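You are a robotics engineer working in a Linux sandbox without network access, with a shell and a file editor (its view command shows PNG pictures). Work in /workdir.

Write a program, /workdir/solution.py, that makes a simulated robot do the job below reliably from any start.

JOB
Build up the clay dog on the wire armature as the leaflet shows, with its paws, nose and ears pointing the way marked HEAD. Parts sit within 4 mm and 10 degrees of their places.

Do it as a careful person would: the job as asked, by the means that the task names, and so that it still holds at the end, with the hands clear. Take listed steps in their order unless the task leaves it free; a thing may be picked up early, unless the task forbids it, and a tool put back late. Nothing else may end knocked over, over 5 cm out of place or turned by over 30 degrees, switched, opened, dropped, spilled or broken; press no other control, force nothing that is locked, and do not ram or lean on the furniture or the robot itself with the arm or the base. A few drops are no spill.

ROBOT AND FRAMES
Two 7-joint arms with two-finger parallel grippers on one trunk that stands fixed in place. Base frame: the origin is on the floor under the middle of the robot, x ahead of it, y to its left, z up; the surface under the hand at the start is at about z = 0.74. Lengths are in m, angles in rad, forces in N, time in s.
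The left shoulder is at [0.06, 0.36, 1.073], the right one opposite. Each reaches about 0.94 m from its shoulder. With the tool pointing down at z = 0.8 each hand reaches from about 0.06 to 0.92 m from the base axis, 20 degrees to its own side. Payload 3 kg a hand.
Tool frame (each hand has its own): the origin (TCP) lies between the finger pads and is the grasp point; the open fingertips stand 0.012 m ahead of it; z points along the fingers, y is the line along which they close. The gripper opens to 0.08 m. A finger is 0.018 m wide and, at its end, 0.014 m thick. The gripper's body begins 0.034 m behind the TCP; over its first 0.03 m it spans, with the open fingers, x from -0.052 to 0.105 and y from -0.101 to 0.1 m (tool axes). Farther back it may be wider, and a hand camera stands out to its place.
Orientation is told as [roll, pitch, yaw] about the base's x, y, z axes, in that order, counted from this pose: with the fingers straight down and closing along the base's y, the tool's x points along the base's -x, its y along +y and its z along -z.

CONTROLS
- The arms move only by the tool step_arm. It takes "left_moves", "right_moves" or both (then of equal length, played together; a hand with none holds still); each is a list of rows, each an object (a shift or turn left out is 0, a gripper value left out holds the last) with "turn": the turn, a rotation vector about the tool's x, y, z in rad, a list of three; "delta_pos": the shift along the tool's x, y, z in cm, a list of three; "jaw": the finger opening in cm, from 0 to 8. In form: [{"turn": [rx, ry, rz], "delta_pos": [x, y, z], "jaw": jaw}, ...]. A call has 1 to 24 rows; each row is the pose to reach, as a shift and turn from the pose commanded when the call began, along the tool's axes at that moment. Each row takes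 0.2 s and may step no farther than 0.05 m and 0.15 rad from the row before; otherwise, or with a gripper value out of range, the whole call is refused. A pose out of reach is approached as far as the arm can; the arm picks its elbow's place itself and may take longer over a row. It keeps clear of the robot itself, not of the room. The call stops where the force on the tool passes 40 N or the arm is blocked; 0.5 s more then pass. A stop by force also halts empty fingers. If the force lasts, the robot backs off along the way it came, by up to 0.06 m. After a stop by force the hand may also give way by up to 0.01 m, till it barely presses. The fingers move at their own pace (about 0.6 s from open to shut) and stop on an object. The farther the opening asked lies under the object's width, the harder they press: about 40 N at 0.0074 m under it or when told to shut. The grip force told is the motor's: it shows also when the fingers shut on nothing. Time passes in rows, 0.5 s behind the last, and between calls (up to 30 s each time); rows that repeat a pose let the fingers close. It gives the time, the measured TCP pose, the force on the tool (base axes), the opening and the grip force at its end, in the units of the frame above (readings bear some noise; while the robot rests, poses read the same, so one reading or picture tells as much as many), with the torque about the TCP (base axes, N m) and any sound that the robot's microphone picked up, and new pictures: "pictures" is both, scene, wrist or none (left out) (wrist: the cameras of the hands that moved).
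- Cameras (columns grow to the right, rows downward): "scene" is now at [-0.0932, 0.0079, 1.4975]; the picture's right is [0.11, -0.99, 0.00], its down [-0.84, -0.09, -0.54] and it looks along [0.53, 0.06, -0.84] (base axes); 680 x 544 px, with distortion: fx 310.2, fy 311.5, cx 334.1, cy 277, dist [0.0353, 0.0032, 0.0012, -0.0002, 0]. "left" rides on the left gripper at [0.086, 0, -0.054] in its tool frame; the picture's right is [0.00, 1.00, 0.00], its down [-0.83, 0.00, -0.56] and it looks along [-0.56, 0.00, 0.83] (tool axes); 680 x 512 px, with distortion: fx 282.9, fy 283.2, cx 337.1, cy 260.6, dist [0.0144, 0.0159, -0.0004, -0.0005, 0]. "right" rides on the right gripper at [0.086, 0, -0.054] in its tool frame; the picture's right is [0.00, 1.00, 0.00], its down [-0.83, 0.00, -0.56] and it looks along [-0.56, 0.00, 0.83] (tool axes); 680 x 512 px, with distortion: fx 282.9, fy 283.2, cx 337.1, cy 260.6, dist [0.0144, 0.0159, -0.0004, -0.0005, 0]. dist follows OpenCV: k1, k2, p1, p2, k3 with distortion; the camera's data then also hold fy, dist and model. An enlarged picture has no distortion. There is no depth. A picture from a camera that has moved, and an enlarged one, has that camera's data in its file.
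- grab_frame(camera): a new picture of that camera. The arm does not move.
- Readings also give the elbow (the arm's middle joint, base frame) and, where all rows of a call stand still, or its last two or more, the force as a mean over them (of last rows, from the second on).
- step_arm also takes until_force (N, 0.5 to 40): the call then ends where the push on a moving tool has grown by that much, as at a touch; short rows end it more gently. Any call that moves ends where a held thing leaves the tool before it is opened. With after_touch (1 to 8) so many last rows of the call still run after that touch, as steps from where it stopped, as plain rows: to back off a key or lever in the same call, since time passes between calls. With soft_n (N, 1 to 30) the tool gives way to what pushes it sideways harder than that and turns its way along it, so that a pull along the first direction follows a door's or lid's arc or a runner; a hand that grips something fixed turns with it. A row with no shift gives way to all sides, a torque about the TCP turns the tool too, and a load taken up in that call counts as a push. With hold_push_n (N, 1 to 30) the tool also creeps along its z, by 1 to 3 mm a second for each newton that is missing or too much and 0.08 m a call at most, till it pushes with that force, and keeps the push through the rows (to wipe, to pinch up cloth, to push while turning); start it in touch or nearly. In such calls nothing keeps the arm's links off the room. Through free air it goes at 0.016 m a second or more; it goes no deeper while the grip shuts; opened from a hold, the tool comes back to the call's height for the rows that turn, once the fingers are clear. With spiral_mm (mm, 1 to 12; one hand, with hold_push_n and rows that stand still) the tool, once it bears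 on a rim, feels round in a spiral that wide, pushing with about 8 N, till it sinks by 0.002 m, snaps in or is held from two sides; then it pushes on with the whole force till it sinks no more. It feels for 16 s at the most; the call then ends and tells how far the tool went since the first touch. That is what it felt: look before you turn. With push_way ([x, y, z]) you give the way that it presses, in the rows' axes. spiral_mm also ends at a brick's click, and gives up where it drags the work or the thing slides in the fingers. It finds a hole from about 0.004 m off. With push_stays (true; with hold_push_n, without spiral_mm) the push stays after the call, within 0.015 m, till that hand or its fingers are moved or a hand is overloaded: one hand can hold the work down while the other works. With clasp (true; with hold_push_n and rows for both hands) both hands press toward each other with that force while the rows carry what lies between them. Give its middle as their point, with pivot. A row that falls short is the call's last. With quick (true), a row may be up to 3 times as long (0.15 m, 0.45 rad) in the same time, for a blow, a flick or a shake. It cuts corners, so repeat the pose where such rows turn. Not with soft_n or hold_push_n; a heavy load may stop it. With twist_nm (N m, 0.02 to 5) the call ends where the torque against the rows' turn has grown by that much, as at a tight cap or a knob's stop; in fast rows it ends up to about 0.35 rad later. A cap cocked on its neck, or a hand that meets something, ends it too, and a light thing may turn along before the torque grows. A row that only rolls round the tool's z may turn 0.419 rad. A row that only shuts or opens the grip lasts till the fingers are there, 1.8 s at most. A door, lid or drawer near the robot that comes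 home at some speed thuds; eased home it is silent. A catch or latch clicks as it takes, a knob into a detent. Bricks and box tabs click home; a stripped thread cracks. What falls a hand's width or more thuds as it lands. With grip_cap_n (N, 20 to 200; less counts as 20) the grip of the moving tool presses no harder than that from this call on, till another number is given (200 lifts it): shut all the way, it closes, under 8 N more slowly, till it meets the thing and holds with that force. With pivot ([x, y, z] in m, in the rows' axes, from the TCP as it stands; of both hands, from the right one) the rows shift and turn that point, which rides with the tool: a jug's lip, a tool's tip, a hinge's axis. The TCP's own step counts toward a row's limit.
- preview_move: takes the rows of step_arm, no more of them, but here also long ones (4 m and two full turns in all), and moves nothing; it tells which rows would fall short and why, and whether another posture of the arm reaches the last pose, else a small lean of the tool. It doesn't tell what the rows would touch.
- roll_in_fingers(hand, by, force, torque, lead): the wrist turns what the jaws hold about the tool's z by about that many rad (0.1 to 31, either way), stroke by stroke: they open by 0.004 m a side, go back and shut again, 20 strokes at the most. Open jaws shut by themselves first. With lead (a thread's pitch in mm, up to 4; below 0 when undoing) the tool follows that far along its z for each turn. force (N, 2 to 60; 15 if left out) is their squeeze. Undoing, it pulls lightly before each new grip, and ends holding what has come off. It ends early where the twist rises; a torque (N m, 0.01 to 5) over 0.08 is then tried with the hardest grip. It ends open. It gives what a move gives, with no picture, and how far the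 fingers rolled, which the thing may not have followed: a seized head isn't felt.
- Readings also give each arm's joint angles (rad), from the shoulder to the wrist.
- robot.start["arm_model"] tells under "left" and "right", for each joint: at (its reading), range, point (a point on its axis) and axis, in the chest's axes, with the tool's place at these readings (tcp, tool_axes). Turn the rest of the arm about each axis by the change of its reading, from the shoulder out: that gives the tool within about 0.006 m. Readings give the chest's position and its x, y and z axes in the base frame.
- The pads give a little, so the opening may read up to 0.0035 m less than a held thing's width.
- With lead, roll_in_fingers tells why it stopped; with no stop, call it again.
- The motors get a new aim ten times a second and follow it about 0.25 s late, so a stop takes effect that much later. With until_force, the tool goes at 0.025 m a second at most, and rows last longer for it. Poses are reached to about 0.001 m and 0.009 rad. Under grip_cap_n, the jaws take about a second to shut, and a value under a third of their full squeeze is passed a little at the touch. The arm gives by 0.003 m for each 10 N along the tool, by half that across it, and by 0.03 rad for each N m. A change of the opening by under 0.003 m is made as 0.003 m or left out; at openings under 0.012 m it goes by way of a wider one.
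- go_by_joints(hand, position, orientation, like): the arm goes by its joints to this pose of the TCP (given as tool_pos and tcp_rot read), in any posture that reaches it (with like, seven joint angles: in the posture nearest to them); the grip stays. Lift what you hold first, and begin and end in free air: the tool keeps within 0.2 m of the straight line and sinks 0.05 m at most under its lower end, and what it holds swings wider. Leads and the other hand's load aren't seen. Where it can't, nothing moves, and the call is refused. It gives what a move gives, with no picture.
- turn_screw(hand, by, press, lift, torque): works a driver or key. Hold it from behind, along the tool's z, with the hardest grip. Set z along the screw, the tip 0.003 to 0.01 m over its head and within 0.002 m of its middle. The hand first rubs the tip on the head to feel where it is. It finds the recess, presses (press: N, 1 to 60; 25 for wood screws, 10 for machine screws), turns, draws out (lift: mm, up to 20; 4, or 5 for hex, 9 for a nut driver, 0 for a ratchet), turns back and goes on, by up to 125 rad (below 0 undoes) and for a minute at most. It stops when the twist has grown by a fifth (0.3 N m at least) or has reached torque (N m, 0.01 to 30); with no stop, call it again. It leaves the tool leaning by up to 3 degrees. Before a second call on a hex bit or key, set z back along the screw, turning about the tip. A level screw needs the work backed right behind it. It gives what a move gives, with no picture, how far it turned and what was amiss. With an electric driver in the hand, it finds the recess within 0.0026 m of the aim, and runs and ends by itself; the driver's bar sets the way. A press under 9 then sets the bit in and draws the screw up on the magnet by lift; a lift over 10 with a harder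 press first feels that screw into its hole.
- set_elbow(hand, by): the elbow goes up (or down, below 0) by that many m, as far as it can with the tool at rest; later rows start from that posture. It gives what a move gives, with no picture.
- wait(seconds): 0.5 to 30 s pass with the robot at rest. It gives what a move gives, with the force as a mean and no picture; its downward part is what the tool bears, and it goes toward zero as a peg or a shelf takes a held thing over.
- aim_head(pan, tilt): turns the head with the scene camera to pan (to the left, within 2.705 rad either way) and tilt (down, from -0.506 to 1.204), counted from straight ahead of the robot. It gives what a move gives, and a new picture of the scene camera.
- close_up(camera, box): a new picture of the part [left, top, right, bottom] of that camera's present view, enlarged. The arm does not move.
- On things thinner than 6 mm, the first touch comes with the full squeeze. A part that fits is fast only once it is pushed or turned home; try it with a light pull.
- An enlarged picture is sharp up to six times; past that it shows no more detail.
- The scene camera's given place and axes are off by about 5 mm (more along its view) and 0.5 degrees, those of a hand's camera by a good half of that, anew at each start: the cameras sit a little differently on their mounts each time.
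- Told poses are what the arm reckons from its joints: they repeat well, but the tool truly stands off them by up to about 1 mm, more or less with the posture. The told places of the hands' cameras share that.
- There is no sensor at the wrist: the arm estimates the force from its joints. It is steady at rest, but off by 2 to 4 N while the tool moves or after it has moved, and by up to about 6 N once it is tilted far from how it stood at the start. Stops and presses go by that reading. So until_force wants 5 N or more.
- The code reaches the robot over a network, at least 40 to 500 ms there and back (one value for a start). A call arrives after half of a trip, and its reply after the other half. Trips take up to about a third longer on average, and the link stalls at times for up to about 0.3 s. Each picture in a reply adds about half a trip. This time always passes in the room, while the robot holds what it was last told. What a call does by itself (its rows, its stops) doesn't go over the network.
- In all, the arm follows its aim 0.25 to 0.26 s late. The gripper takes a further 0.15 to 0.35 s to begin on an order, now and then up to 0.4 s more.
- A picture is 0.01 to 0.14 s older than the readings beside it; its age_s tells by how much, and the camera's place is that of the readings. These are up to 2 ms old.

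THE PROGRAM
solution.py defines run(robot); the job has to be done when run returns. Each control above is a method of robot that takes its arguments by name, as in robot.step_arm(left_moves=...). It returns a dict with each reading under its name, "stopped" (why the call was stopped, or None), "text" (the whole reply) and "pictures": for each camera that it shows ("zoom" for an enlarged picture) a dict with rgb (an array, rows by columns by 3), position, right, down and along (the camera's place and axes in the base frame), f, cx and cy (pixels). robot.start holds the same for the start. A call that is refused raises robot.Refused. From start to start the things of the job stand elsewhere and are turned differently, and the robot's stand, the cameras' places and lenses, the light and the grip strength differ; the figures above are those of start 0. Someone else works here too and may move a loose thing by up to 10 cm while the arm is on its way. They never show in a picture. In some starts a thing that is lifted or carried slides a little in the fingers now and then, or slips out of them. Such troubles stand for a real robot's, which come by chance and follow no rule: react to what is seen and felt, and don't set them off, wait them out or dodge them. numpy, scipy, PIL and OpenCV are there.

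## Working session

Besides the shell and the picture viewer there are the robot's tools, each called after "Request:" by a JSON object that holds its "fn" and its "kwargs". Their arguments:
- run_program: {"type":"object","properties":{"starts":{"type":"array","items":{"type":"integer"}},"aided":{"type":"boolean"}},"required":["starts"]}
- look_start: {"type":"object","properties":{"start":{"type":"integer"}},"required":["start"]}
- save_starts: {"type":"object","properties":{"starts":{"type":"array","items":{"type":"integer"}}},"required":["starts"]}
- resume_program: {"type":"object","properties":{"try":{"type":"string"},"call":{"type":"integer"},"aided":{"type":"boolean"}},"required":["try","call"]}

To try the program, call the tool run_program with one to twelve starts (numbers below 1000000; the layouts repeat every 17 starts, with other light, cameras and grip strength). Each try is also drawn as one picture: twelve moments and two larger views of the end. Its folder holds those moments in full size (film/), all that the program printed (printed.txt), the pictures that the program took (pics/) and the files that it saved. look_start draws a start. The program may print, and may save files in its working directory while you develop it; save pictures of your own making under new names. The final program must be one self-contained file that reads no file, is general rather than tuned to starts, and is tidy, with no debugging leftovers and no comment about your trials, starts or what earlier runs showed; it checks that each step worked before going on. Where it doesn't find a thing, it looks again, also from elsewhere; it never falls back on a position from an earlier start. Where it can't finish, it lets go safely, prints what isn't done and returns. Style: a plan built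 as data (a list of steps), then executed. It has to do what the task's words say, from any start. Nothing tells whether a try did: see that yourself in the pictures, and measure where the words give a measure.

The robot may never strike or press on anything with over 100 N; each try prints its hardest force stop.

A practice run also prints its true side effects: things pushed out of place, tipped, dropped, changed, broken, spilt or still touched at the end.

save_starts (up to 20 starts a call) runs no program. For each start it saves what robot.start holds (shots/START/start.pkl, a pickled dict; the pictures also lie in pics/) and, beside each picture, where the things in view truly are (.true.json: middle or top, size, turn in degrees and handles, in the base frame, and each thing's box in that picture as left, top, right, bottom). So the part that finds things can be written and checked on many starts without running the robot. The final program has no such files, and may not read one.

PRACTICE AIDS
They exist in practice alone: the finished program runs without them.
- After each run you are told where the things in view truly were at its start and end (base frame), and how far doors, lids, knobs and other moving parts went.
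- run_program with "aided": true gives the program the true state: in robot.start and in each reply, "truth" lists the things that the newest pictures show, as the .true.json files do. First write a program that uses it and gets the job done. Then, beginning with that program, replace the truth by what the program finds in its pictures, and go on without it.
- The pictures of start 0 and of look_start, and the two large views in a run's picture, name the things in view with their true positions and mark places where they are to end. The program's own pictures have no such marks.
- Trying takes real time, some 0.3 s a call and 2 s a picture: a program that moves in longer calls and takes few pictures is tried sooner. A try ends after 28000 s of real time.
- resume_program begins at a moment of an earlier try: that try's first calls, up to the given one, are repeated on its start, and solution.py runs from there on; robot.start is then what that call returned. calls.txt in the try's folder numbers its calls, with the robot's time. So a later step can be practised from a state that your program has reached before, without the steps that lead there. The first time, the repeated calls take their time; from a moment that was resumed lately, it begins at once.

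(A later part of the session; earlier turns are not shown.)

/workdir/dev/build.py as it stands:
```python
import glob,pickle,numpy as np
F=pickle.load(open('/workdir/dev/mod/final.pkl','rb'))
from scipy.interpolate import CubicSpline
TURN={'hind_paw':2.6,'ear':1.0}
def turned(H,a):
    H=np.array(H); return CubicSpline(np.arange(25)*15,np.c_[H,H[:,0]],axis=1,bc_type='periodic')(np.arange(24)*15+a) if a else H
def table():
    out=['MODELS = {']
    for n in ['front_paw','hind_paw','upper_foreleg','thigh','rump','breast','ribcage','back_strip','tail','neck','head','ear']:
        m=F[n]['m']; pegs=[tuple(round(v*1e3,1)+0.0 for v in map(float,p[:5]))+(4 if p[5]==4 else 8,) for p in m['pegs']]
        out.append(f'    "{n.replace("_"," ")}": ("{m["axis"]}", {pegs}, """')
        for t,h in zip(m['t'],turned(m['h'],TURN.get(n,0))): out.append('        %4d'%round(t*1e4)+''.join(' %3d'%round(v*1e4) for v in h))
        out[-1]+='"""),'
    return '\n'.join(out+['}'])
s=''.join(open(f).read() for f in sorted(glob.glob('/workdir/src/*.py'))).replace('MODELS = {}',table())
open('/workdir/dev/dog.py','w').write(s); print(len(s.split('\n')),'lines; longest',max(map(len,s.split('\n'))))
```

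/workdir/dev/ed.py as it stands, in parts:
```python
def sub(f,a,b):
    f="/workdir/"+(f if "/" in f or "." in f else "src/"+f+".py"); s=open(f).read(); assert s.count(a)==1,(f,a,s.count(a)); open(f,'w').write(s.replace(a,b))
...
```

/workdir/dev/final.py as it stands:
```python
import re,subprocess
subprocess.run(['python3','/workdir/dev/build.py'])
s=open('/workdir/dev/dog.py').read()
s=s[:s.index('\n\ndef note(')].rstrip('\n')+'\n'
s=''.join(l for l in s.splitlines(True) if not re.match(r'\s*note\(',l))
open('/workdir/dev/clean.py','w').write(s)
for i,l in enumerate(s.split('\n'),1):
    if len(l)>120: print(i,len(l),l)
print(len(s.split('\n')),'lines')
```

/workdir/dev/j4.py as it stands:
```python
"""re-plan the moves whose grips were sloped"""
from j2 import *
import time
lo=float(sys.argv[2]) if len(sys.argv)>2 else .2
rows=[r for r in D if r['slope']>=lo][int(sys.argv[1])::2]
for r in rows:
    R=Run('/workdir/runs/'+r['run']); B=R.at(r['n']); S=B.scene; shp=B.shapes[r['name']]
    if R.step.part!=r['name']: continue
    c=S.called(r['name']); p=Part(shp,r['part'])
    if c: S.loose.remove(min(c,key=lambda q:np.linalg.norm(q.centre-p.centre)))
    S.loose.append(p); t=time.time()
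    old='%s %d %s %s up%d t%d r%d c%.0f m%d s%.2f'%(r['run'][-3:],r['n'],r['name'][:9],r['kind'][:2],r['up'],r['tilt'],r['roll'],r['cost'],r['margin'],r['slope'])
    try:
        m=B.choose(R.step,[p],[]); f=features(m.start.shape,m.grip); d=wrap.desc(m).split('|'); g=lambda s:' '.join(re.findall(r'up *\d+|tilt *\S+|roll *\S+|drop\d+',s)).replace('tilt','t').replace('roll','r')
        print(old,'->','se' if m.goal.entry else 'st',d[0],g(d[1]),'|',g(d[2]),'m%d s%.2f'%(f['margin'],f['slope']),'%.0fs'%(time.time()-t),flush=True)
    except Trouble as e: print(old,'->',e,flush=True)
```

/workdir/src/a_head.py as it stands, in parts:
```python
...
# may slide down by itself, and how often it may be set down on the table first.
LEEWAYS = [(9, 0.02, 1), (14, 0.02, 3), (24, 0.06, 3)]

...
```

```bash
cd /workdir/dev; export OMP_NUM_THREADS=1 OPENBLAS_NUM_THREADS=1; cp j4_0.txt j4_0_old.txt; cp j4_1.txt j4_1_old.txt; (python3 j4.py 0 > j4_0.txt 2>&1 &  python3 j4.py 1 > j4_1.txt 2>&1; wait); cat j4_0.txt j4_1.txt | cut -c1-150
```

```text
648
119 1116 breast se up0 t15 r0 c3 m15 s0.23 -> se 2.7 l w51  up  0 t+30 r +0 drop0 | up  0 t+30 r +0 drop0 m15 s0.12 4s
119 1601 neck st up95 t50 r2 c6 m7 s0.27 -> st 7.4 l w34  up 95 t+51 r -4 drop0 | up  0 t-45 r-15 drop1 m9 s0.14 7s
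124 846 thigh st up180 t-15 r0 c6 m4 s0.39 -> st 11.5 r w40  up180 t-15 r -0 drop0 | up180 t-15 r +0 drop0 m6 s0.27 16s
124 1046 thigh st up179 t60 r1 c9 m4 s0.38 -> st 7.5 l w16  up178 t+61 r +1 drop0 | up 92 t-28 r-13 drop0 m10 s0.16 3s
136 1610 ear st up1 t30 r1 c8 m6 s0.28 -> st 10.8 l w15  up  1 t+16 r -0 drop0 | up  0 t+15 r +0 drop0 m8 s0.25 18s
167 1101 neck se up0 t0 r0 c3 m12 s0.22 -> se 4.2 l w31  up  0 t +0 r -0 drop0 | up  0 t +0 r +0 drop0 m8 s0.15 2s
171 593 upper for st up86 t-26 r1 c14 m9 s0.22 -> st 9.3 l w30  up 86 t +4 r +2 drop0 | up 86 t +4 r +7 drop0 m6 s0.20 18s
175 922 thigh st up180 t-15 r0 c7 m9 s0.31 -> st 9.4 r w40  up180 t-15 r +0 drop0 | up180 t-15 r +0 drop0 m9 s0.25 14s
181 1472 ear se up1 t16 r-15 c9 m7 s0.30 -> se 11.1 l w13  up  1 t-15 r +1 drop0 | up  0 t-15 r +0 drop0 m6 s0.21 10s
185 700 upper for st up85 t5 r-7 c8 m7 s0.23 -> st 9.5 l w31  up 85 t +5 r -7 drop0 | up 84 t +6 r -4 drop0 m7 s0.22 19s
185 1637 ear se up2 t32 r1 c11 m5 s0.41 -> st 11.3 l w13  up  2 t+14 r +1 drop0 | up  0 t+15 r +0 drop0 m7 s0.24 13s
122 1283 back stri se up8 t-6 r5 c4 m5 s0.21 -> se 4.7 r w27  up  8 t+24 r +5 drop0 | up  0 t+30 r +0 drop1 m11 s0.09 2s
127 914 breast se up0 t15 r0 c3 m15 s0.21 -> se 3.9 l w51  up  0 t+15 r -0 drop0 | up  0 t+15 r +0 drop0 m15 s0.15 3s
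131 608 upper for se up0 t30 r0 c3 m10 s0.22 -> se 3.6 l w31  up  0 t+15 r -0 drop0 | up  0 t+15 r +0 drop5 m10 s0.06 3s
137 546 upper for st up86 t-26 r1 c14 m7 s0.22 -> st 9.3 l w30  up 86 t +4 r +2 drop0 | up 86 t +4 r +7 drop0 m6 s0.20 14s
141 811 thigh st up180 t-15 r0 c7 m7 s0.32 -> st 9.4 r w40  up180 t-15 r -0 drop0 | up180 t-15 r +0 drop0 m9 s0.25 14s
147 765 thigh st up79 t3 r-1 c3 m7 s0.23 -> st 3.8 r w52  up 79 t +3 r +1 drop0 | up 80 t -1 r -0 drop0 m7 s0.19 18s
147 1666 ear se up1 t0 r0 c8 m6 s0.38 -> se 11.9 l w16  up  0 t -0 r +0 drop0 | up  0 t +0 r +0 drop0 m6 s0.24 9s
155 607 upper for se up85 t51 r-14 c14 m6 s0.33 -> st 13.5 r w30  up 85 t+40 r +6 drop0 | up  0 t-45 r +0 drop0 m11 s0.20 12s
159 1428 ear se up1 t-14 r1 c7 m8 s0.22 -> se 2.3 l w16  up  1 t +0 r +1 drop0 | up  0 t +0 r +0 drop0 m9 s0.11 0s
162 684 upper for se up83 t38 r-7 c8 m6 s0.28 -> se 10.7 l w22  up 83 t-23 r -1 drop0 | up  0 t+60 r +0 drop0 m14 s0.20 3s
162 1148 ribcage se up1 t14 r15 c8 m11 s0.23 -> se 4.6 r w49  up  1 t -1 r+14 drop0 | up  0 t +0 r+15 drop0 m15 s0.05 5s
168 681 upper for st up85 t-27 r-8 c13 m7 s0.23 -> st 9.9 l w32  up 85 t+33 r -8 drop0 | up 84 t+34 r -5 drop0 m7 s0.22 17s
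172 669 upper for st up86 t38 r14 c10 m6 s0.32 -> st 12.1 l w29  up 86 t+34 r -6 drop0 | up 88 t+32 r -7 drop2 m7 s0.15 16s
172 789 upper for se up83 t38 r0 c8 m7 s0.27 -> se 12.0 l w23  up 83 t+23 r -0 drop0 | up  0 t-60 r +0 drop0 m11 s0.26 2s
178 1313 head se up95 t-30 r-17 c13 m6 s0.26 -> st 8.1 l w62  up 95 t+27 r -3 drop0 | up 95 t+27 r -6 drop2 m8 s0.21 56s
648
119 1418 neck se up95 t50 r0 c6 m7 s0.22 -> se 6.1 l w35  up 95 t+48 r -8 drop0 | up  0 t-45 r+15 drop0 m10 s0.07 1s
124 268 front paw st up0 t-15 r-15 c7 m7 s0.22 -> st 1.4 l w16  up  0 t -0 r +0 drop0 | up  0 t +0 r +0 drop0 m15 s0.03 41s
124 1018 thigh st up179 t-30 r-1 c11 m5 s0.34 -> st 7.0 l w16  up180 t+60 r +0 drop0 | up 90 t-30 r-14 drop0 m11 s0.14 4s
136 1516 ear se up100 t55 r-4 c13 m5 s0.24 -> se 13.0 r w15  up100 t-10 r +3 drop0 | up  0 t+90 r +0 drop2 m5 s0.17 3s
144 1212 head st up95 t14 r-6 c4 m10 s0.26 -> st 5.5 r w62  up 95 t +4 r +4 drop0 | up 95 t +3 r +6 drop0 m4 s0.13 26s
169 747 thigh st up79 t9 r-6 c18 m5 s0.47 -> st 1.5 l w11  up  0 t+15 r -0 drop0 | up  0 t+15 r +0 drop0 m15 s0.07 22s
173 1410 ear se up99 t54 r8 c21 m5 s0.37 -> st 3.5 l w15  up 99 t +6 r -1 drop0 | up 97 t +8 r -7 drop3 m9 s0.10 12s
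181 415 hind paw se up0 t45 r0 c11 m5 s0.32 -> se 13.0 r w17  up  0 t+30 r-15 drop0 | up  0 t+30 r-15 drop5 m9 s0.23 9s
185 337 front paw st up90 t-3 r-3 c11 m9 s0.46 -> st 14.0 l w11  up 90 t-16 r+11 drop0 | up 90 t-15 r+11 drop0 m5 s0.26 12s
185 761 upper for se up85 t-25 r10 c10 m6 s0.32 -> se 11.1 r w30  up 85 t-25 r -5 drop0 | up  0 t+60 r +0 drop0 m10 s0.12 4s
122 980 thigh se up0 t15 r0 c5 m6 s0.47 -> se 6.2 r w24  up  0 t +0 r +0 drop0 | up  0 t +0 r +0 drop15 m12 s0.05 2s
122 1559 ear se up99 t54 r3 c13 m4 s0.40 -> se 10.9 r w15  up 99 t -9 r -4 drop0 | up  0 t+90 r +0 drop2 m6 s0.17 3s
131 417 hind paw se up66 t-6 r10 c7 m7 s0.32 -> se 8.7 r w25  up 66 t-21 r +0 drop0 | up  0 t+45 r +0 drop7 m12 s0.14 1s
131 667 upper for se up0 t30 r0 c3 m10 s0.21 -> se 3.7 l w31  up  0 t+15 r -0 drop0 | up  0 t+15 r +0 drop5 m10 s0.06 4s
137 1074 back stri st up1 t30 r-1 c14 m4 s0.36 -> se 7.4 r w27  up  2 t+30 r -2 drop0 | up  0 t+30 r +0 drop0 m7 s0.16 3s
147 705 thigh st up87 t-25 r-9 c21 m4 s0.22 -> st 24.0 r w51  up 87 t-10 r -9 drop0 | up 85 t -5 r -7 drop0 m4 s0.22 13s
147 1020 breast se up0 t-15 r0 c5 m14 s0.30 -> se 5.2 l w62  up  0 t +0 r +0 drop0 | up  0 t +0 r +0 drop0 m15 s0.19 6s
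155 547 upper for st up86 t38 r14 c10 m6 s0.32 -> st 12.1 l w29  up 86 t+34 r -7 drop0 | up 88 t+32 r -7 drop2 m7 s0.15 20s
155 1082 back stri se up9 t-15 r6 c15 m6 s0.40 -> se 23.3 l w26  up  9 t-15 r +6 drop0 | up  0 t-15 r+15 drop0 m5 s0.34 5s
162 623 upper for st up83 t8 r-7 c6 m7 s0.22 -> st 10.7 r w31  up 83 t+53 r -7 drop0 | up  0 t-30 r +0 drop0 m7 s0.06 12s
162 829 thigh st up86 t38 r8 c8 m5 s0.26 -> st 14.0 r w51  up 86 t+24 r +8 drop0 | up 80 t-15 r +5 drop5 m5 s0.20 10s
168 621 upper for st up85 t5 r-7 c8 m7 s0.22 -> st 9.5 l w31  up 85 t +5 r -7 drop0 | up 84 t +6 r -4 drop0 m7 s0.22 18s
170 2487 ear se up100 t55 r6 c21 m4 s0.37 -> st 5.1 l w15  up100 t-20 r -1 drop0 | up 97 t-23 r +7 drop3 m9 s0.12 13s
172 728 upper for st up83 t22 r-1 c7 m5 s0.37 -> st 11.7 r w25  up 83 t+22 r -1 drop0 | up 83 t+22 r +0 drop0 m7 s0.30 21s
172 1515 back stri se up10 t-15 r5 c15 m6 s0.40 -> se 23.3 l w26  up 10 t-15 r +5 drop0 | up  0 t-15 r+15 drop0 m5 s0.34 4s
174 418 hind paw se up0 t30 r15 c9 m6 s0.22 -> st 1.1 r w15  up  0 t-15 r +0 drop0 | up  0 t-15 r +0 drop0 m15 s0.04 18s
182 1160 neck se up95 t36 r-5 c8 m15 s0.20 -> st 3.4 r w35  up 95 t +6 r -5 drop0 | up 96 t +7 r -2 drop0 m14 s0.14 11s
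```

```bash
cd /workdir; python3 - <<'E'
import sys; sys.path.insert(0,'/workdir/dev')
from ed import *
sub('a_head','(24, 0.06, 3)]','(28, 0.06, 3)]')
E
cat src/d_picture.py src/e_armature.py src/e_fit.py
```

```text
# ---------------------------------------------------------------------------------------- pictures

class Camera:
    """A hand camera: its lens, the error of its mount and the colour in which it shows the table."""

    def __init__(self, shot):
        self.focal, self.centre = shot["f"], np.array([shot["cx"], shot["cy"]])
        self.size = np.array(shot["rgb"].shape[1::-1])
        self.mount = np.zeros(6)
        self.table_colour = self.redness = None

    def box(self, target, radius, fingers):
        """The part of the view around a ball that is given in the tool frame."""
        local = (target - CAMERA_AT) @ CAMERA_AXES
        middle = self.centre + self.focal * local[:2] / local[2]
        room = np.array([self.size[0], self.size[1] if fingers else self.centre[1] + 0.24 * self.focal])
        half = np.clip(radius * self.focal * np.linalg.norm(local) / local[2] ** 2, 43, room[1] / 2)
        span = np.minimum(2 * half * self.size / self.size[1], room)
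        corner = np.clip(middle - span / 2, 0, room - span)
        return [int(value) for value in (*corner, *(corner + span))]

    def learn_colour(self, pictures):
        pixels = np.vstack([cv2.blur(picture.rgb, (5, 5))[::8, ::8].reshape(-1, 3) for picture in pictures])
        green = pixels[:, 1] / (pixels[:, 0] + 1.0 * pixels[:, 2] + 5)
        self.table_colour = np.median(pixels[green > np.percentile(green, 75)], 0)
        self.redness = float(self.table_colour[0] / self.table_colour[2])


class Picture:
    """An enlarged picture. "screen" is the pose and opening of a hand that may hide things in it."""

    def __init__(self, shot, camera, screen=None):
        self.rgb, self.camera, self.screen = shot["rgb"], camera, screen
        axes = np.stack([shot["right"], shot["down"], shot["along"]], 1)
        self.told = pose(turn(turn_vector(axes)), shot["position"])
        self.focal, self.centre = shot["f"], np.array([shot["cx"], shot["cy"]]) - 0.5
        self.size = np.array(self.rgb.shape[1::-1])
        self.holder, self.blind = np.eye(4), np.zeros(self.rgb.shape[:2], bool)
        self.place()

    def place(self, shift=np.zeros(3)):
        mount = self.camera.mount
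        self.frame = pose(position=shift) @ self.told @ pose(turn(mount[:3]), mount[3:])
        self.eye, self.shift = self.frame[:3, 3], shift

    @cached_property
    def clay(self):
        """Above zero on clay, brass and wood, below it on all else. Red is guessed where it is burnt out."""
        red, green, blue = cv2.split(self.rgb.astype(np.float32))
        table = self.camera.table_colour
        guess = green * np.float32(1.55 * table[0] / table[1]) + 70 * (green > 245)
        red = np.where(red > 245, np.maximum(red, guess), red).astype(np.float32)
        return cv2.GaussianBlur(red - 1.8 * self.camera.redness * blue, (0, 0), 0.8).round().astype(np.int16)

    @cached_property
    def ground(self):
        """1 on the table, 2 on a mat, else 0."""
        colours = cv2.blur(self.rgb, (5, 5))
        red, green, blue = cv2.split(colours / np.float32(self.camera.table_colour))
        grey = (red + blue) / (2 * green + 0.01)
        mat = (grey < 1.3) & (blue > 0.93 * red) & (green < 1.7)
        plain = (blue > 0.8 * red) & (green > 0.25) & (colours[..., 1] < 245)
        return np.where(grey < 1.12, 1, 2 * mat).astype(np.uint8) * plain

    @cached_property
    def gap(self):
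        """The distance in pixels to the rim of what may be clay, below zero within it."""
        mask = ((self.clay > 2) | self.blind).astype(np.uint8)
        outside, inside = (cv2.distanceTransform(side, cv2.DIST_L2, 3) for side in (1 - mask, mask))
        return (outside - inside).clip(-1000, 1000).astype(np.float16)

    def silhouette(self, points):
        """The pixels that a convex thing with these points covers."""
        (pixels, depth), mask = self.project(points), np.zeros(self.blind.shape, np.uint8)
        if (depth > 0.03).sum() > 2:
            cv2.fillConvexPoly(mask, cv2.convexHull(pixels[depth > 0.03].astype(np.int32)), 1)
        return mask > 0

    def project(self, points):
        local = (points - self.eye) @ self.frame[:3, :3]
        depth = np.maximum(local[..., 2], 0.01)
        return self.centre + self.focal * local[..., :2] / depth[..., None], depth

    def shows(self, pixels, border=4):
        return ((pixels > border) & (pixels < self.size - 1 - border)).all(-1)

    def sample(self, image, pixels):
        pixels = pixels.astype(np.float32)
        return cv2.remap(image, pixels[..., 0], pixels[..., 1], cv2.INTER_LINEAR, None, cv2.BORDER_REPLICATE)

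    def nearest(self, image, pixels):
        index = np.clip(pixels + 0.5, 0, self.size - 1).astype(np.int32)
        return image[index[..., 1], index[..., 0]]

    def sight_planes(self, pixels, normals):
        """Normals, in the camera's axes, of the planes of sight through lines in the picture."""
        return unit(np.c_[normals, -(normals * (pixels - self.centre)).sum(1) / self.focal])


# ---------------------------------------------------------------------------------------- armature

def peaks(scores):
    """For each row the place of its top, to a fraction of a column, and its height (0: at an end)."""
    rows, top = np.arange(len(scores)), np.clip(scores.argmax(1), 1, scores.shape[1] - 2)
    before, height, after = scores[rows, top - 1], scores[rows, top], scores[rows, top + 1]
    shift = np.clip(0.5 * (before - after) / np.minimum(before - 2 * height + after, -1e-6), -1, 1)
    return top + shift, height * (height >= np.maximum(before, after))


def share_of_views(pictures, points, test):
    """For each point the share of the pictures showing it in which test(picture) holds there."""
    passed, shown = np.zeros((2,) + points.shape[:-1])
    for picture in pictures:
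        pixels = picture.project(points)[0]
        visible = picture.shows(pixels)
        shown += visible
        passed += visible & picture.nearest(test(picture), pixels)
    return passed / np.maximum(shown, 2)


def find_board(pictures):
    """The rough pose of the board, or None."""
    cells = grid(*map(np.arange, *AREA, [0.004] * 2), [BOARD_TOP])[:, :, 0]
    wood = share_of_views(pictures, cells, lambda picture: picture.clay > 2)
    best, board = 0.45, None
    for angle in np.radians(np.arange(0, 180, 3)):
        beyond = (np.abs(grid(*[np.arange(-42, 43) * 0.004] * 2) @ turn_z(angle)[:2, :2]) - BOARD[0, :2]).max(2)
        inside, around = beyond < 0, (beyond > 0) & (beyond < 0.015)
        score = cv2.filter2D(wood, -1, inside / inside.sum() - 0.5 * around / around.sum())
        if score.max() > best:
            best, board = score.max(), pose(turn_z(angle), cells[np.unravel_index(score.argmax(), score.shape)])
    return board


def armature_lines(picture, frame, reach, with_wires):
    """Points on the board's far edges and on the wires, with the planes of sight where they are seen."""
    offsets = np.arange(-reach - 0.003, reach + 0.0031, 0.0002)
    eye, found = apply(inverse(frame), picture.eye), [np.zeros((0, 6))]
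    lines = [(end, start, False) for start, end in zip(BOARD, np.roll(BOARD, -1, 0))
             if np.cross(end - start, eye - start)[2] > 0]
    lines += [(foot, foot + WIRE_TOP * UP, True) for foot in WIRES if with_wires]
    for start, end, is_wire in lines:
        points = np.linspace(start, end, 36)[1:-1]
        pixels, depth = picture.project(apply(frame, points))
        normals = unit(np.gradient(pixels, axis=0))[:, ::-1] * [1, -1]
        steps = normals * (picture.focal / depth)[:, None]
        spots = pixels[:, None] + offsets[:, None] * steps[:, None]
        usable = picture.shows(spots).all(1)
        if not usable.any():
            continue
        if is_wire:
            light = ndimage.gaussian_filter1d(picture.sample(picture.rgb, spots).max(2) + 0.0, 2.5)
            beside = np.minimum(light[:, :-30], light[:, 30:])
            scores = ndimage.uniform_filter1d((beside - light[:, 15:-15]) / (beside + 10), 11)
            for other, width in [(foot, 0.006) for foot in WIRES if (foot != start).any()] + [(POST, 0.018)]:
                usable &= np.abs((points - eye) @ unit(np.cross(other - eye, UP))) > width
        else:
            scores = -ndimage.gaussian_filter1d(picture.sample(picture.rgb, spots)[..., 0] / 6, 3, order=1)[:, 15:-15]
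        column, strength = peaks(scores)
        seen = pixels + (0.0002 * column - reach)[:, None] * steps
        found.append(np.hstack([points, picture.sight_planes(seen, normals)])[usable & (strength > 0.3)])
    return np.hsplit(np.vstack(found), 2)


def fit_armature(pictures, frame, reaches=(0.012, 0.007, 0.004, 0.002, 0.002)):
    """Fits the armature's pose and the cameras' mounts. Gives the pose and the count of points that agree."""
    cameras = list(dict.fromkeys(picture.camera for picture in pictures))
    state = np.concatenate([np.zeros(3)] + [camera.mount for camera in cameras] + [np.zeros(3)] * len(pictures))
    spread = np.r_[[1] * 3, np.tile(np.repeat([0.005, 0.003], 3), len(cameras)), [0.0005] * 3 * len(pictures)]
    mounts, shifts = state[3:3 + 6 * len(cameras)].reshape(-1, 6), state[3 + 6 * len(cameras):].reshape(-1, 3)
    for reach in reaches:
        lines = [armature_lines(picture, frame, reach, reach < 0.005) for picture in pictures]
        for softness in (reach / 2, reach / 5, reach / 8):
            hessian, gradient, agreeing = np.diag(spread ** -2.0), state / spread ** 2, 0
            for index, (picture, (points, planes)) in enumerate(zip(pictures, lines)):
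                points, normals = apply(frame, points), planes @ picture.frame[:3, :3].T
                local = apply(inverse(picture.frame), points)
                errors, rates = (local * planes).sum(1), np.zeros((len(points), len(state)))
                mount, shift = 3 + 6 * cameras.index(picture.camera), 3 + mounts.size + 3 * index
                rates[:, :3] = np.c_[normals[:, :2], np.cross(points - frame[:3, 3], normals)[:, 2]]
                rates[:, mount:mount + 6] = -np.c_[np.cross(local, planes), planes]
                rates[:, shift:shift + 3] = -normals
                weighted = rates.T / (1 + (errors / softness) ** 2) / 0.0004 ** 2
                hessian, gradient = hessian + weighted @ rates, gradient + weighted @ errors
                agreeing += (np.abs(errors) < 0.0005).sum()
            state -= np.linalg.solve(hessian, gradient)
            frame = pose(turn_z(state[2]) @ frame[:3, :3], frame[:3, 3] + [*state[:2], 0])
            state[:3] = 0
            for picture, shift in zip(pictures, shifts):
                picture.camera.mount = mounts[cameras.index(picture.camera)].copy()
                picture.place(shift)
    return frame, agreeing


def find_armature(pictures):
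    """The armature's pose, or None. The hind wires stand farther from the middle than the front ones."""
    board = find_board(pictures)
    if board is None:
        return None
    board = fit_armature(pictures, board, (0.012, 0.007))[0]
    ways = [board, board @ pose(turn_z(np.pi))]
    wires = [sum((armature_lines(picture, way, 0.003, True)[0][:, 2] > 0).sum() for picture in pictures)
             for way in ways]
    return fit_armature(pictures, ways[int(np.argmax(wires))], (0.004, 0.002, 0.002))[0]


# ------------------------------------------------------------------------------------ finding parts

def in_sight(picture, points, pixels):
    visible = picture.shows(pixels, 6) & ~picture.nearest(picture.blind, pixels)
    return visible & ~hidden(points, picture.eye, *picture.screen) if picture.screen else visible


def is_there(part, picture):
    """Whether nearly all that should be in sight of a part looks like clay."""
    points = apply(part.frame, part.shape.skin - 0.002 * part.shape.normals)
    pixels = picture.project(points)[0]
    clay = picture.nearest(picture.clay, pixels[in_sight(picture, points, pixels)])
    return (clay < 0).sum() < 0.15 * len(clay) + 20


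def outline_edges(shape, picture, frame, reach, on_clay):
    """The outline points for which an edge is found, the planes of sight through those edges, and
    the counts of points in sight and of points where there is plainly no clay.

    An edge is where the clay's colour ends or, with on_clay, any step in colour."""
    points, pixels, normals = shape.outline(picture, frame)
    visible = in_sight(picture, points, pixels)
    if not visible.any():
        return np.zeros((0, 3)), np.zeros((0, 3)), 0, 0
    points, pixels, normals = points[visible], pixels[visible], normals[visible]
    scale = picture.focal / picture.project(points)[1].mean()
    steps = np.arange(-int(reach * scale) - 6, int(reach * scale) + 7)
    spots, along = pixels[:, None] + steps[:, None] * normals[:, None], normals[:, None, ::-1] * [1.2, -1.2]
    colours = sum(picture.sample(picture.rgb, spots + side * along) / 3 for side in (-1, 0, 1))
    slopes = ndimage.gaussian_filter1d(colours, 1.4, axis=1, order=1)[:, 4:-4]
    clay = picture.sample(picture.clay, spots)
    drops = slopes @ [-1, 0, 1.2 * picture.camera.redness] * (clay[:, 8:] < 0.3 * clay[:, :-8])
    if on_clay:
        drops = np.maximum(drops, 0.4 * np.linalg.norm(slopes, axis=2))
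    column, strength = peaks(drops * (clay[:, :-8] > 2) * np.exp(-(steps[4:-4] / steps[-1]) ** 2))
    edges = pixels + (column + steps[4])[:, None] * normals
    planes = picture.sight_planes(edges, normals) @ picture.frame[:3, :3].T
    empty = picture.nearest(picture.clay, pixels - 0.0012 * scale * normals) < 0
    return points[strength > 1.5], planes[strength > 1.5], len(points), empty.sum()


def fit_part(shape, pictures, frame, reaches=(0.005, 0.003, 0.002, 0.001, 0.001),
             spread=(0.3, 0.3, 0.3, 0.01, 0.01, 0.01), on_clay=False):
    """Fits a part's outline to the pictures. The frame is given in the pictures' holder.

    The state holds the part's turn and shift, a shift of all pictures and one of each picture."""
    spread = np.r_[spread, [0.0007] * 3, [0.0004] * 3 * len(pictures)]
    state, centred = np.zeros(len(spread)), frame @ pose(position=shape.centre)
    back = pose(position=-shape.centre)
    for reach in reaches:
        hessian, gradient, agreeing, count = np.diag(spread ** -2.0), state / spread ** 2, 0, 0
        for index, picture in enumerate(pictures):
            own = slice(9 + 3 * index, 12 + 3 * index)
            holder = pose(position=-state[6:9] - state[own]) @ picture.holder
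            middle = holder @ centred @ pose(turn(state[:3]), state[3:6])
            points, planes, seen, empty = outline_edges(shape, picture, middle @ back, reach, on_clay)
            errors, local = ((points - picture.eye) * planes).sum(1), planes @ middle[:3, :3]
            rates = np.zeros((len(errors), len(state)))
            rates[:, :9] = np.c_[np.cross(apply(inverse(middle), points), local), local, -planes]
            rates[:, own] = -planes
            weighted = rates.T / (1 + (3 * errors / reach) ** 2) / 0.0005 ** 2
            hessian, gradient = hessian + weighted @ rates, gradient + weighted @ errors
            agreeing, count = agreeing + np.exp(-(errors / 0.0006) ** 2).sum() - empty, count + seen
        state -= np.linalg.solve(hessian, gradient)
    return Part(shape, centred @ pose(turn(state[:3]), state[3:6]) @ back, agreeing / max(count, 20))


def best_fit(shape, pictures, frames, **options):
    return max((fit_part(shape, pictures, frame, **options) for frame in frames), key=lambda part: part.match)


def spun(shape, frame):
    """A pose turned to all sides about the part's own axis, for some parts look much alike from two sides."""
    about = pose(position=shape.centre)
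    return frame @ about @ pose(turn_z(np.arange(8) * np.pi / 4)) @ inverse(about)


def rough_fits(shape, pictures, seed, ground):
    """Tries a part in all orientations at a spot. Gives the best few poses, each with its misfit."""
    rotations = (turn_z(np.arange(14) * np.pi / 7)[:, None] @ righting(sphere(56))).reshape(-1, 3, 3)
    centres = np.tile(seed, (len(rotations), 1))
    centres[:, 2] = ground.at(seed) - (shape.farthest(-rotations[:, 2]) * rotations[:, 2]).sum(1)
    ways = np.vstack([circle(12) @ righting(unit(picture.eye - seed))[:2] for picture in pictures])
    for softness, keep in [(0.01, 784), (0.006, 150), (0.004, 60), (0.002, 40), (0.0015, 25), (0.0025, 25)]:
        arms = shape.farthest(ways @ rotations) @ np.swapaxes(rotations, 1, 2)
        errors = []
        for picture, points in zip(pictures, np.split(centres[:, None] + arms, len(pictures), 1)):
            pixels, depth = picture.project(points)
            errors.append(picture.nearest(picture.gap, pixels) * depth / picture.focal)
        errors = np.hstack(errors)
        misfit = (np.minimum(np.abs(errors), 2 * softness) + np.clip(errors, 0, 4 * softness)).mean(1)
        kept = np.argsort(misfit)[:keep]
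        rates = np.dstack([np.cross(arms[kept], ways), np.tile(ways, (len(kept), 1, 1))])
        weighted = np.swapaxes(rates, 1, 2) / (1 + (errors[kept, None] / softness) ** 2)
        damping = np.diag([3e-4] * 3 + [1] * 3)
        change = -np.linalg.solve(weighted @ rates + damping, weighted @ errors[kept, :, None])[..., 0]
        rotations, centres = turn(change[:, :3]) @ rotations[kept], centres[kept] + change[:, 3:]
    fits = []
    for rotation, centre, value in zip(rotations, centres, misfit[kept]):
        if all(np.sum(rotation * frame[:3, :3]) < 2.8 for _, _, frame in fits):
            fits.append((value, shape, pose(rotation, centre - rotation @ shape.centre)))
    return fits[:5]


def best_views(pictures, points, count=7):
    """The pictures that show the points best, from directions far apart."""
    middle, chosen = points.mean(0), []
    options = [(picture, unit(picture.eye - middle)) for picture in pictures
               if picture.shows(picture.project(points)[0]).mean() > 0.97
               and picture.nearest(picture.blind, picture.project(points)[0]).mean() < 0.3]
    while options and len(chosen) < count:
        merits = [picture.focal / picture.project(middle)[1]
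                  * min([np.linalg.norm(way - other) for _, other in chosen] + [0.7]) for picture, way in options]
        chosen.append(options.pop(int(np.argmax(merits))))
    return [picture for picture, _ in chosen]


def recognise(lump, pictures, shapes, ground):
    """The part that best explains a lump of cubes, or a piece of it; None if no part does."""
    volume, views, best = len(lump) * 0.003 ** 3, best_views(pictures, lump), None
    shapes = [shape for shape in shapes if shape.volume < 1.1 * volume]
    if len(views) < 2 or not shapes:
        return None
    pieces = [lump[np.linalg.norm(lump - spot, axis=1) < 0.03].mean(0) for spot in lump[thinned(lump, 0.03)]]
    for seeds in ([lump.mean(0)], np.array(pieces)[thinned(np.array(pieces) * [1, 1, 0], 0.015)]):
        fits = [fit for seed in seeds for shape in shapes for fit in rough_fits(shape, views, seed, ground)]
        fits.sort(key=lambda fit: fit[0])
        for rank, (misfit, shape, frame) in enumerate(fits):
            if rank < 5 or misfit < 1.4 * fits[0][0] and all(shape is not fit[1] for fit in fits[:rank]):
                part = fit_part(shape, views, frame)
                if best is None or part.match > best.match:
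                    best = part
        if best.match > 0.55:
            break
    return best if best.match > 0.4 else None


def lumps(cubes):
    """Groups of cubes that touch, the largest last."""
    if not len(cubes):
        return []
    index = tuple(np.round((cubes - cubes.min(0)) / 0.003).astype(int).T)
    filled = np.zeros(np.max(index, 1) + 1, bool)
    filled[index] = True
    labels = ndimage.label(filled)[0][index]
    return sorted((cubes[labels == label] for label in np.unique(labels)), key=len)


def apart_from(part, cubes):
    """The cubes that are neither in a part nor close beside, over or under it."""
    return cubes[cKDTree(part.skin[:, :2]).query(cubes[:, :2], distance_upper_bound=0.005)[0] > 0.005]
```

```bash
cd /workdir/dev; export OMP_NUM_THREADS=1 OPENBLAS_NUM_THREADS=1; python3 final.py && python3 lint.py && cp clean.py ../solution.py && cp clean.py clean_023.py && rm -rf ../src_023 && cp -r ../src ../src_023 && cd .. && python3 -c "import solution" && diff dev/clean_021.py solution.py
```

```text
1921 lines; longest 127
1909 lines
unused def run
postures {'arm'}
[]
43c43
< LEEWAYS = [(9, 0.02, 1), (14, 0.02, 3), (24, 0.06, 3)]
---
> LEEWAYS = [(9, 0.02, 1), (14, 0.02, 3), (28, 0.06, 3)]
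56c56,57
< PARK_AT = np.array([0.36, 0.62, TRAVEL])
---
> SIDE_ROOM = 0.72                        # how far to either side the arms may go, as a wall may be near
> PARK_AT = np.array([0.36, 0.59, TRAVEL])
249a251,256
>     def bulk(self, joints):
>         """Those balls, and more that enclose the hand."""
>         (centres, radii), tool = self.balls(joints), self.forward(joints)[0]
>         hand = apply(tool, np.array([[0, -0.05, -0.08], [0, 0.05, -0.08], [0.06, 0, -0.06], [0, 0, -0.02]]))
>         return np.hstack([centres, hand]), np.r_[radii, [0.07] * 4]
> 
253a261,265
>     def overreach(self, joints):
>         """By how much postures take up more room to the side than is allowed."""
>         centres, radii = self.bulk(joints)
>         return (np.abs(centres[..., 1]) + radii - SIDE_ROOM).max(1).clip(0)
> 
255,264c267,273
<         """Whether postures bring the hand or the forearm near a pedestal or near the other, parked arm."""
<         def with_hand(postures):
<             (centres, radii), tool = self.balls(postures), self.forward(postures)[0]
<             hand = apply(tool, np.array([[0, -0.05, -0.08], [0, 0.05, -0.08], [0.06, 0, -0.06], [0, 0, -0.02]]))
<             return np.hstack([centres, hand]), np.r_[radii, [0.07] * 4]
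<         (centres, radii), (parked, sizes) = with_hand(joints), with_hand(self.parked[None])
<         pedestal = self.points[0] + np.outer([-0.24, -0.12, 0], UP)
<         others = np.vstack([pedestal, np.vstack([pedestal, parked[0]]) * [1, -1, 1]])
<         sizes = np.r_[[0.085] * 3, [0.12] * 3, sizes + 0.02]
<         return (np.linalg.norm(centres[:, :, None] - others, axis=3) < radii[:, None] + sizes).any((1, 2))
---
>         """Whether postures bring the arm too far out, near a pedestal or near the other, parked arm."""
>         (centres, radii), (parked, sizes) = self.bulk(joints), self.bulk(self.parked[None])
>         pedestal = self.points[0] + np.outer([-0.24, -0.12, 0, 0.12], UP)
>         others = np.vstack([pedestal[:3], np.vstack([pedestal, parked[0]]) * [1, -1, 1]])
>         sizes = np.r_[[0.085] * 3, [0.12] * 4, sizes + 0.02]
>         near = np.linalg.norm(centres[:, :, None] - others, axis=3) < radii[:, None] + sizes
>         return near.any((1, 2)) | (self.overreach(joints) > 0)
940c949
<         spots = centres[:, :, None] + radii[:, None, None] * sphere(300)[140:]
---
>         spots = centres[:, :, None] + radii[:, None, None] * sphere(900)[420:]
1155c1164
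<     cost = 10 * slope ** 2 + (twist / 0.125) ** 3 + np.minimum((wedge / 0.16) ** 3, 22 * wedge) + 12 * far ** 2
---
>     cost = (slope / 0.17) ** 3 + (twist / 0.125) ** 3 + np.minimum((wedge / 0.16) ** 3, 22 * wedge) + 12 * far ** 2
1235c1244
<         for goals, ease in ((clear, 0.1), (top, 0.1), (clear, 0.02), (tools, 0.02)):
---
>         for goals, ease in ((clear, 0.1), (top, 0.1), (clear, 0.005), (tools, 0.005)):
1430c1439,1443
<         for route in ([joints], [home, joints], stops + [(stops[1] + joints) / 2, joints]):
---
>         routes = [joints], [home, joints], stops + [(stops[1] + joints) / 2, joints]
> 
>         def overreach(route):
>             return arm.overreach(np.linspace([self.joints(hand)] + route[:-1], route, 12).reshape(-1, 7)).max() // 0.01
>         for route in sorted(routes, key=overreach):
1756a1770
>         hover = max(entry, drop) + 0.004
1758c1772
<             body.come_down(hand, joints[0], tool, entry + 0.02)
---
>             body.come_down(hand, joints[0], tool, hover + 0.016)
1761c1775
<                 body.reach(hand, raised(line, entry + 0.004), step=0.01)
---
>                 body.reach(hand, raised(line, hover), step=0.01)
```

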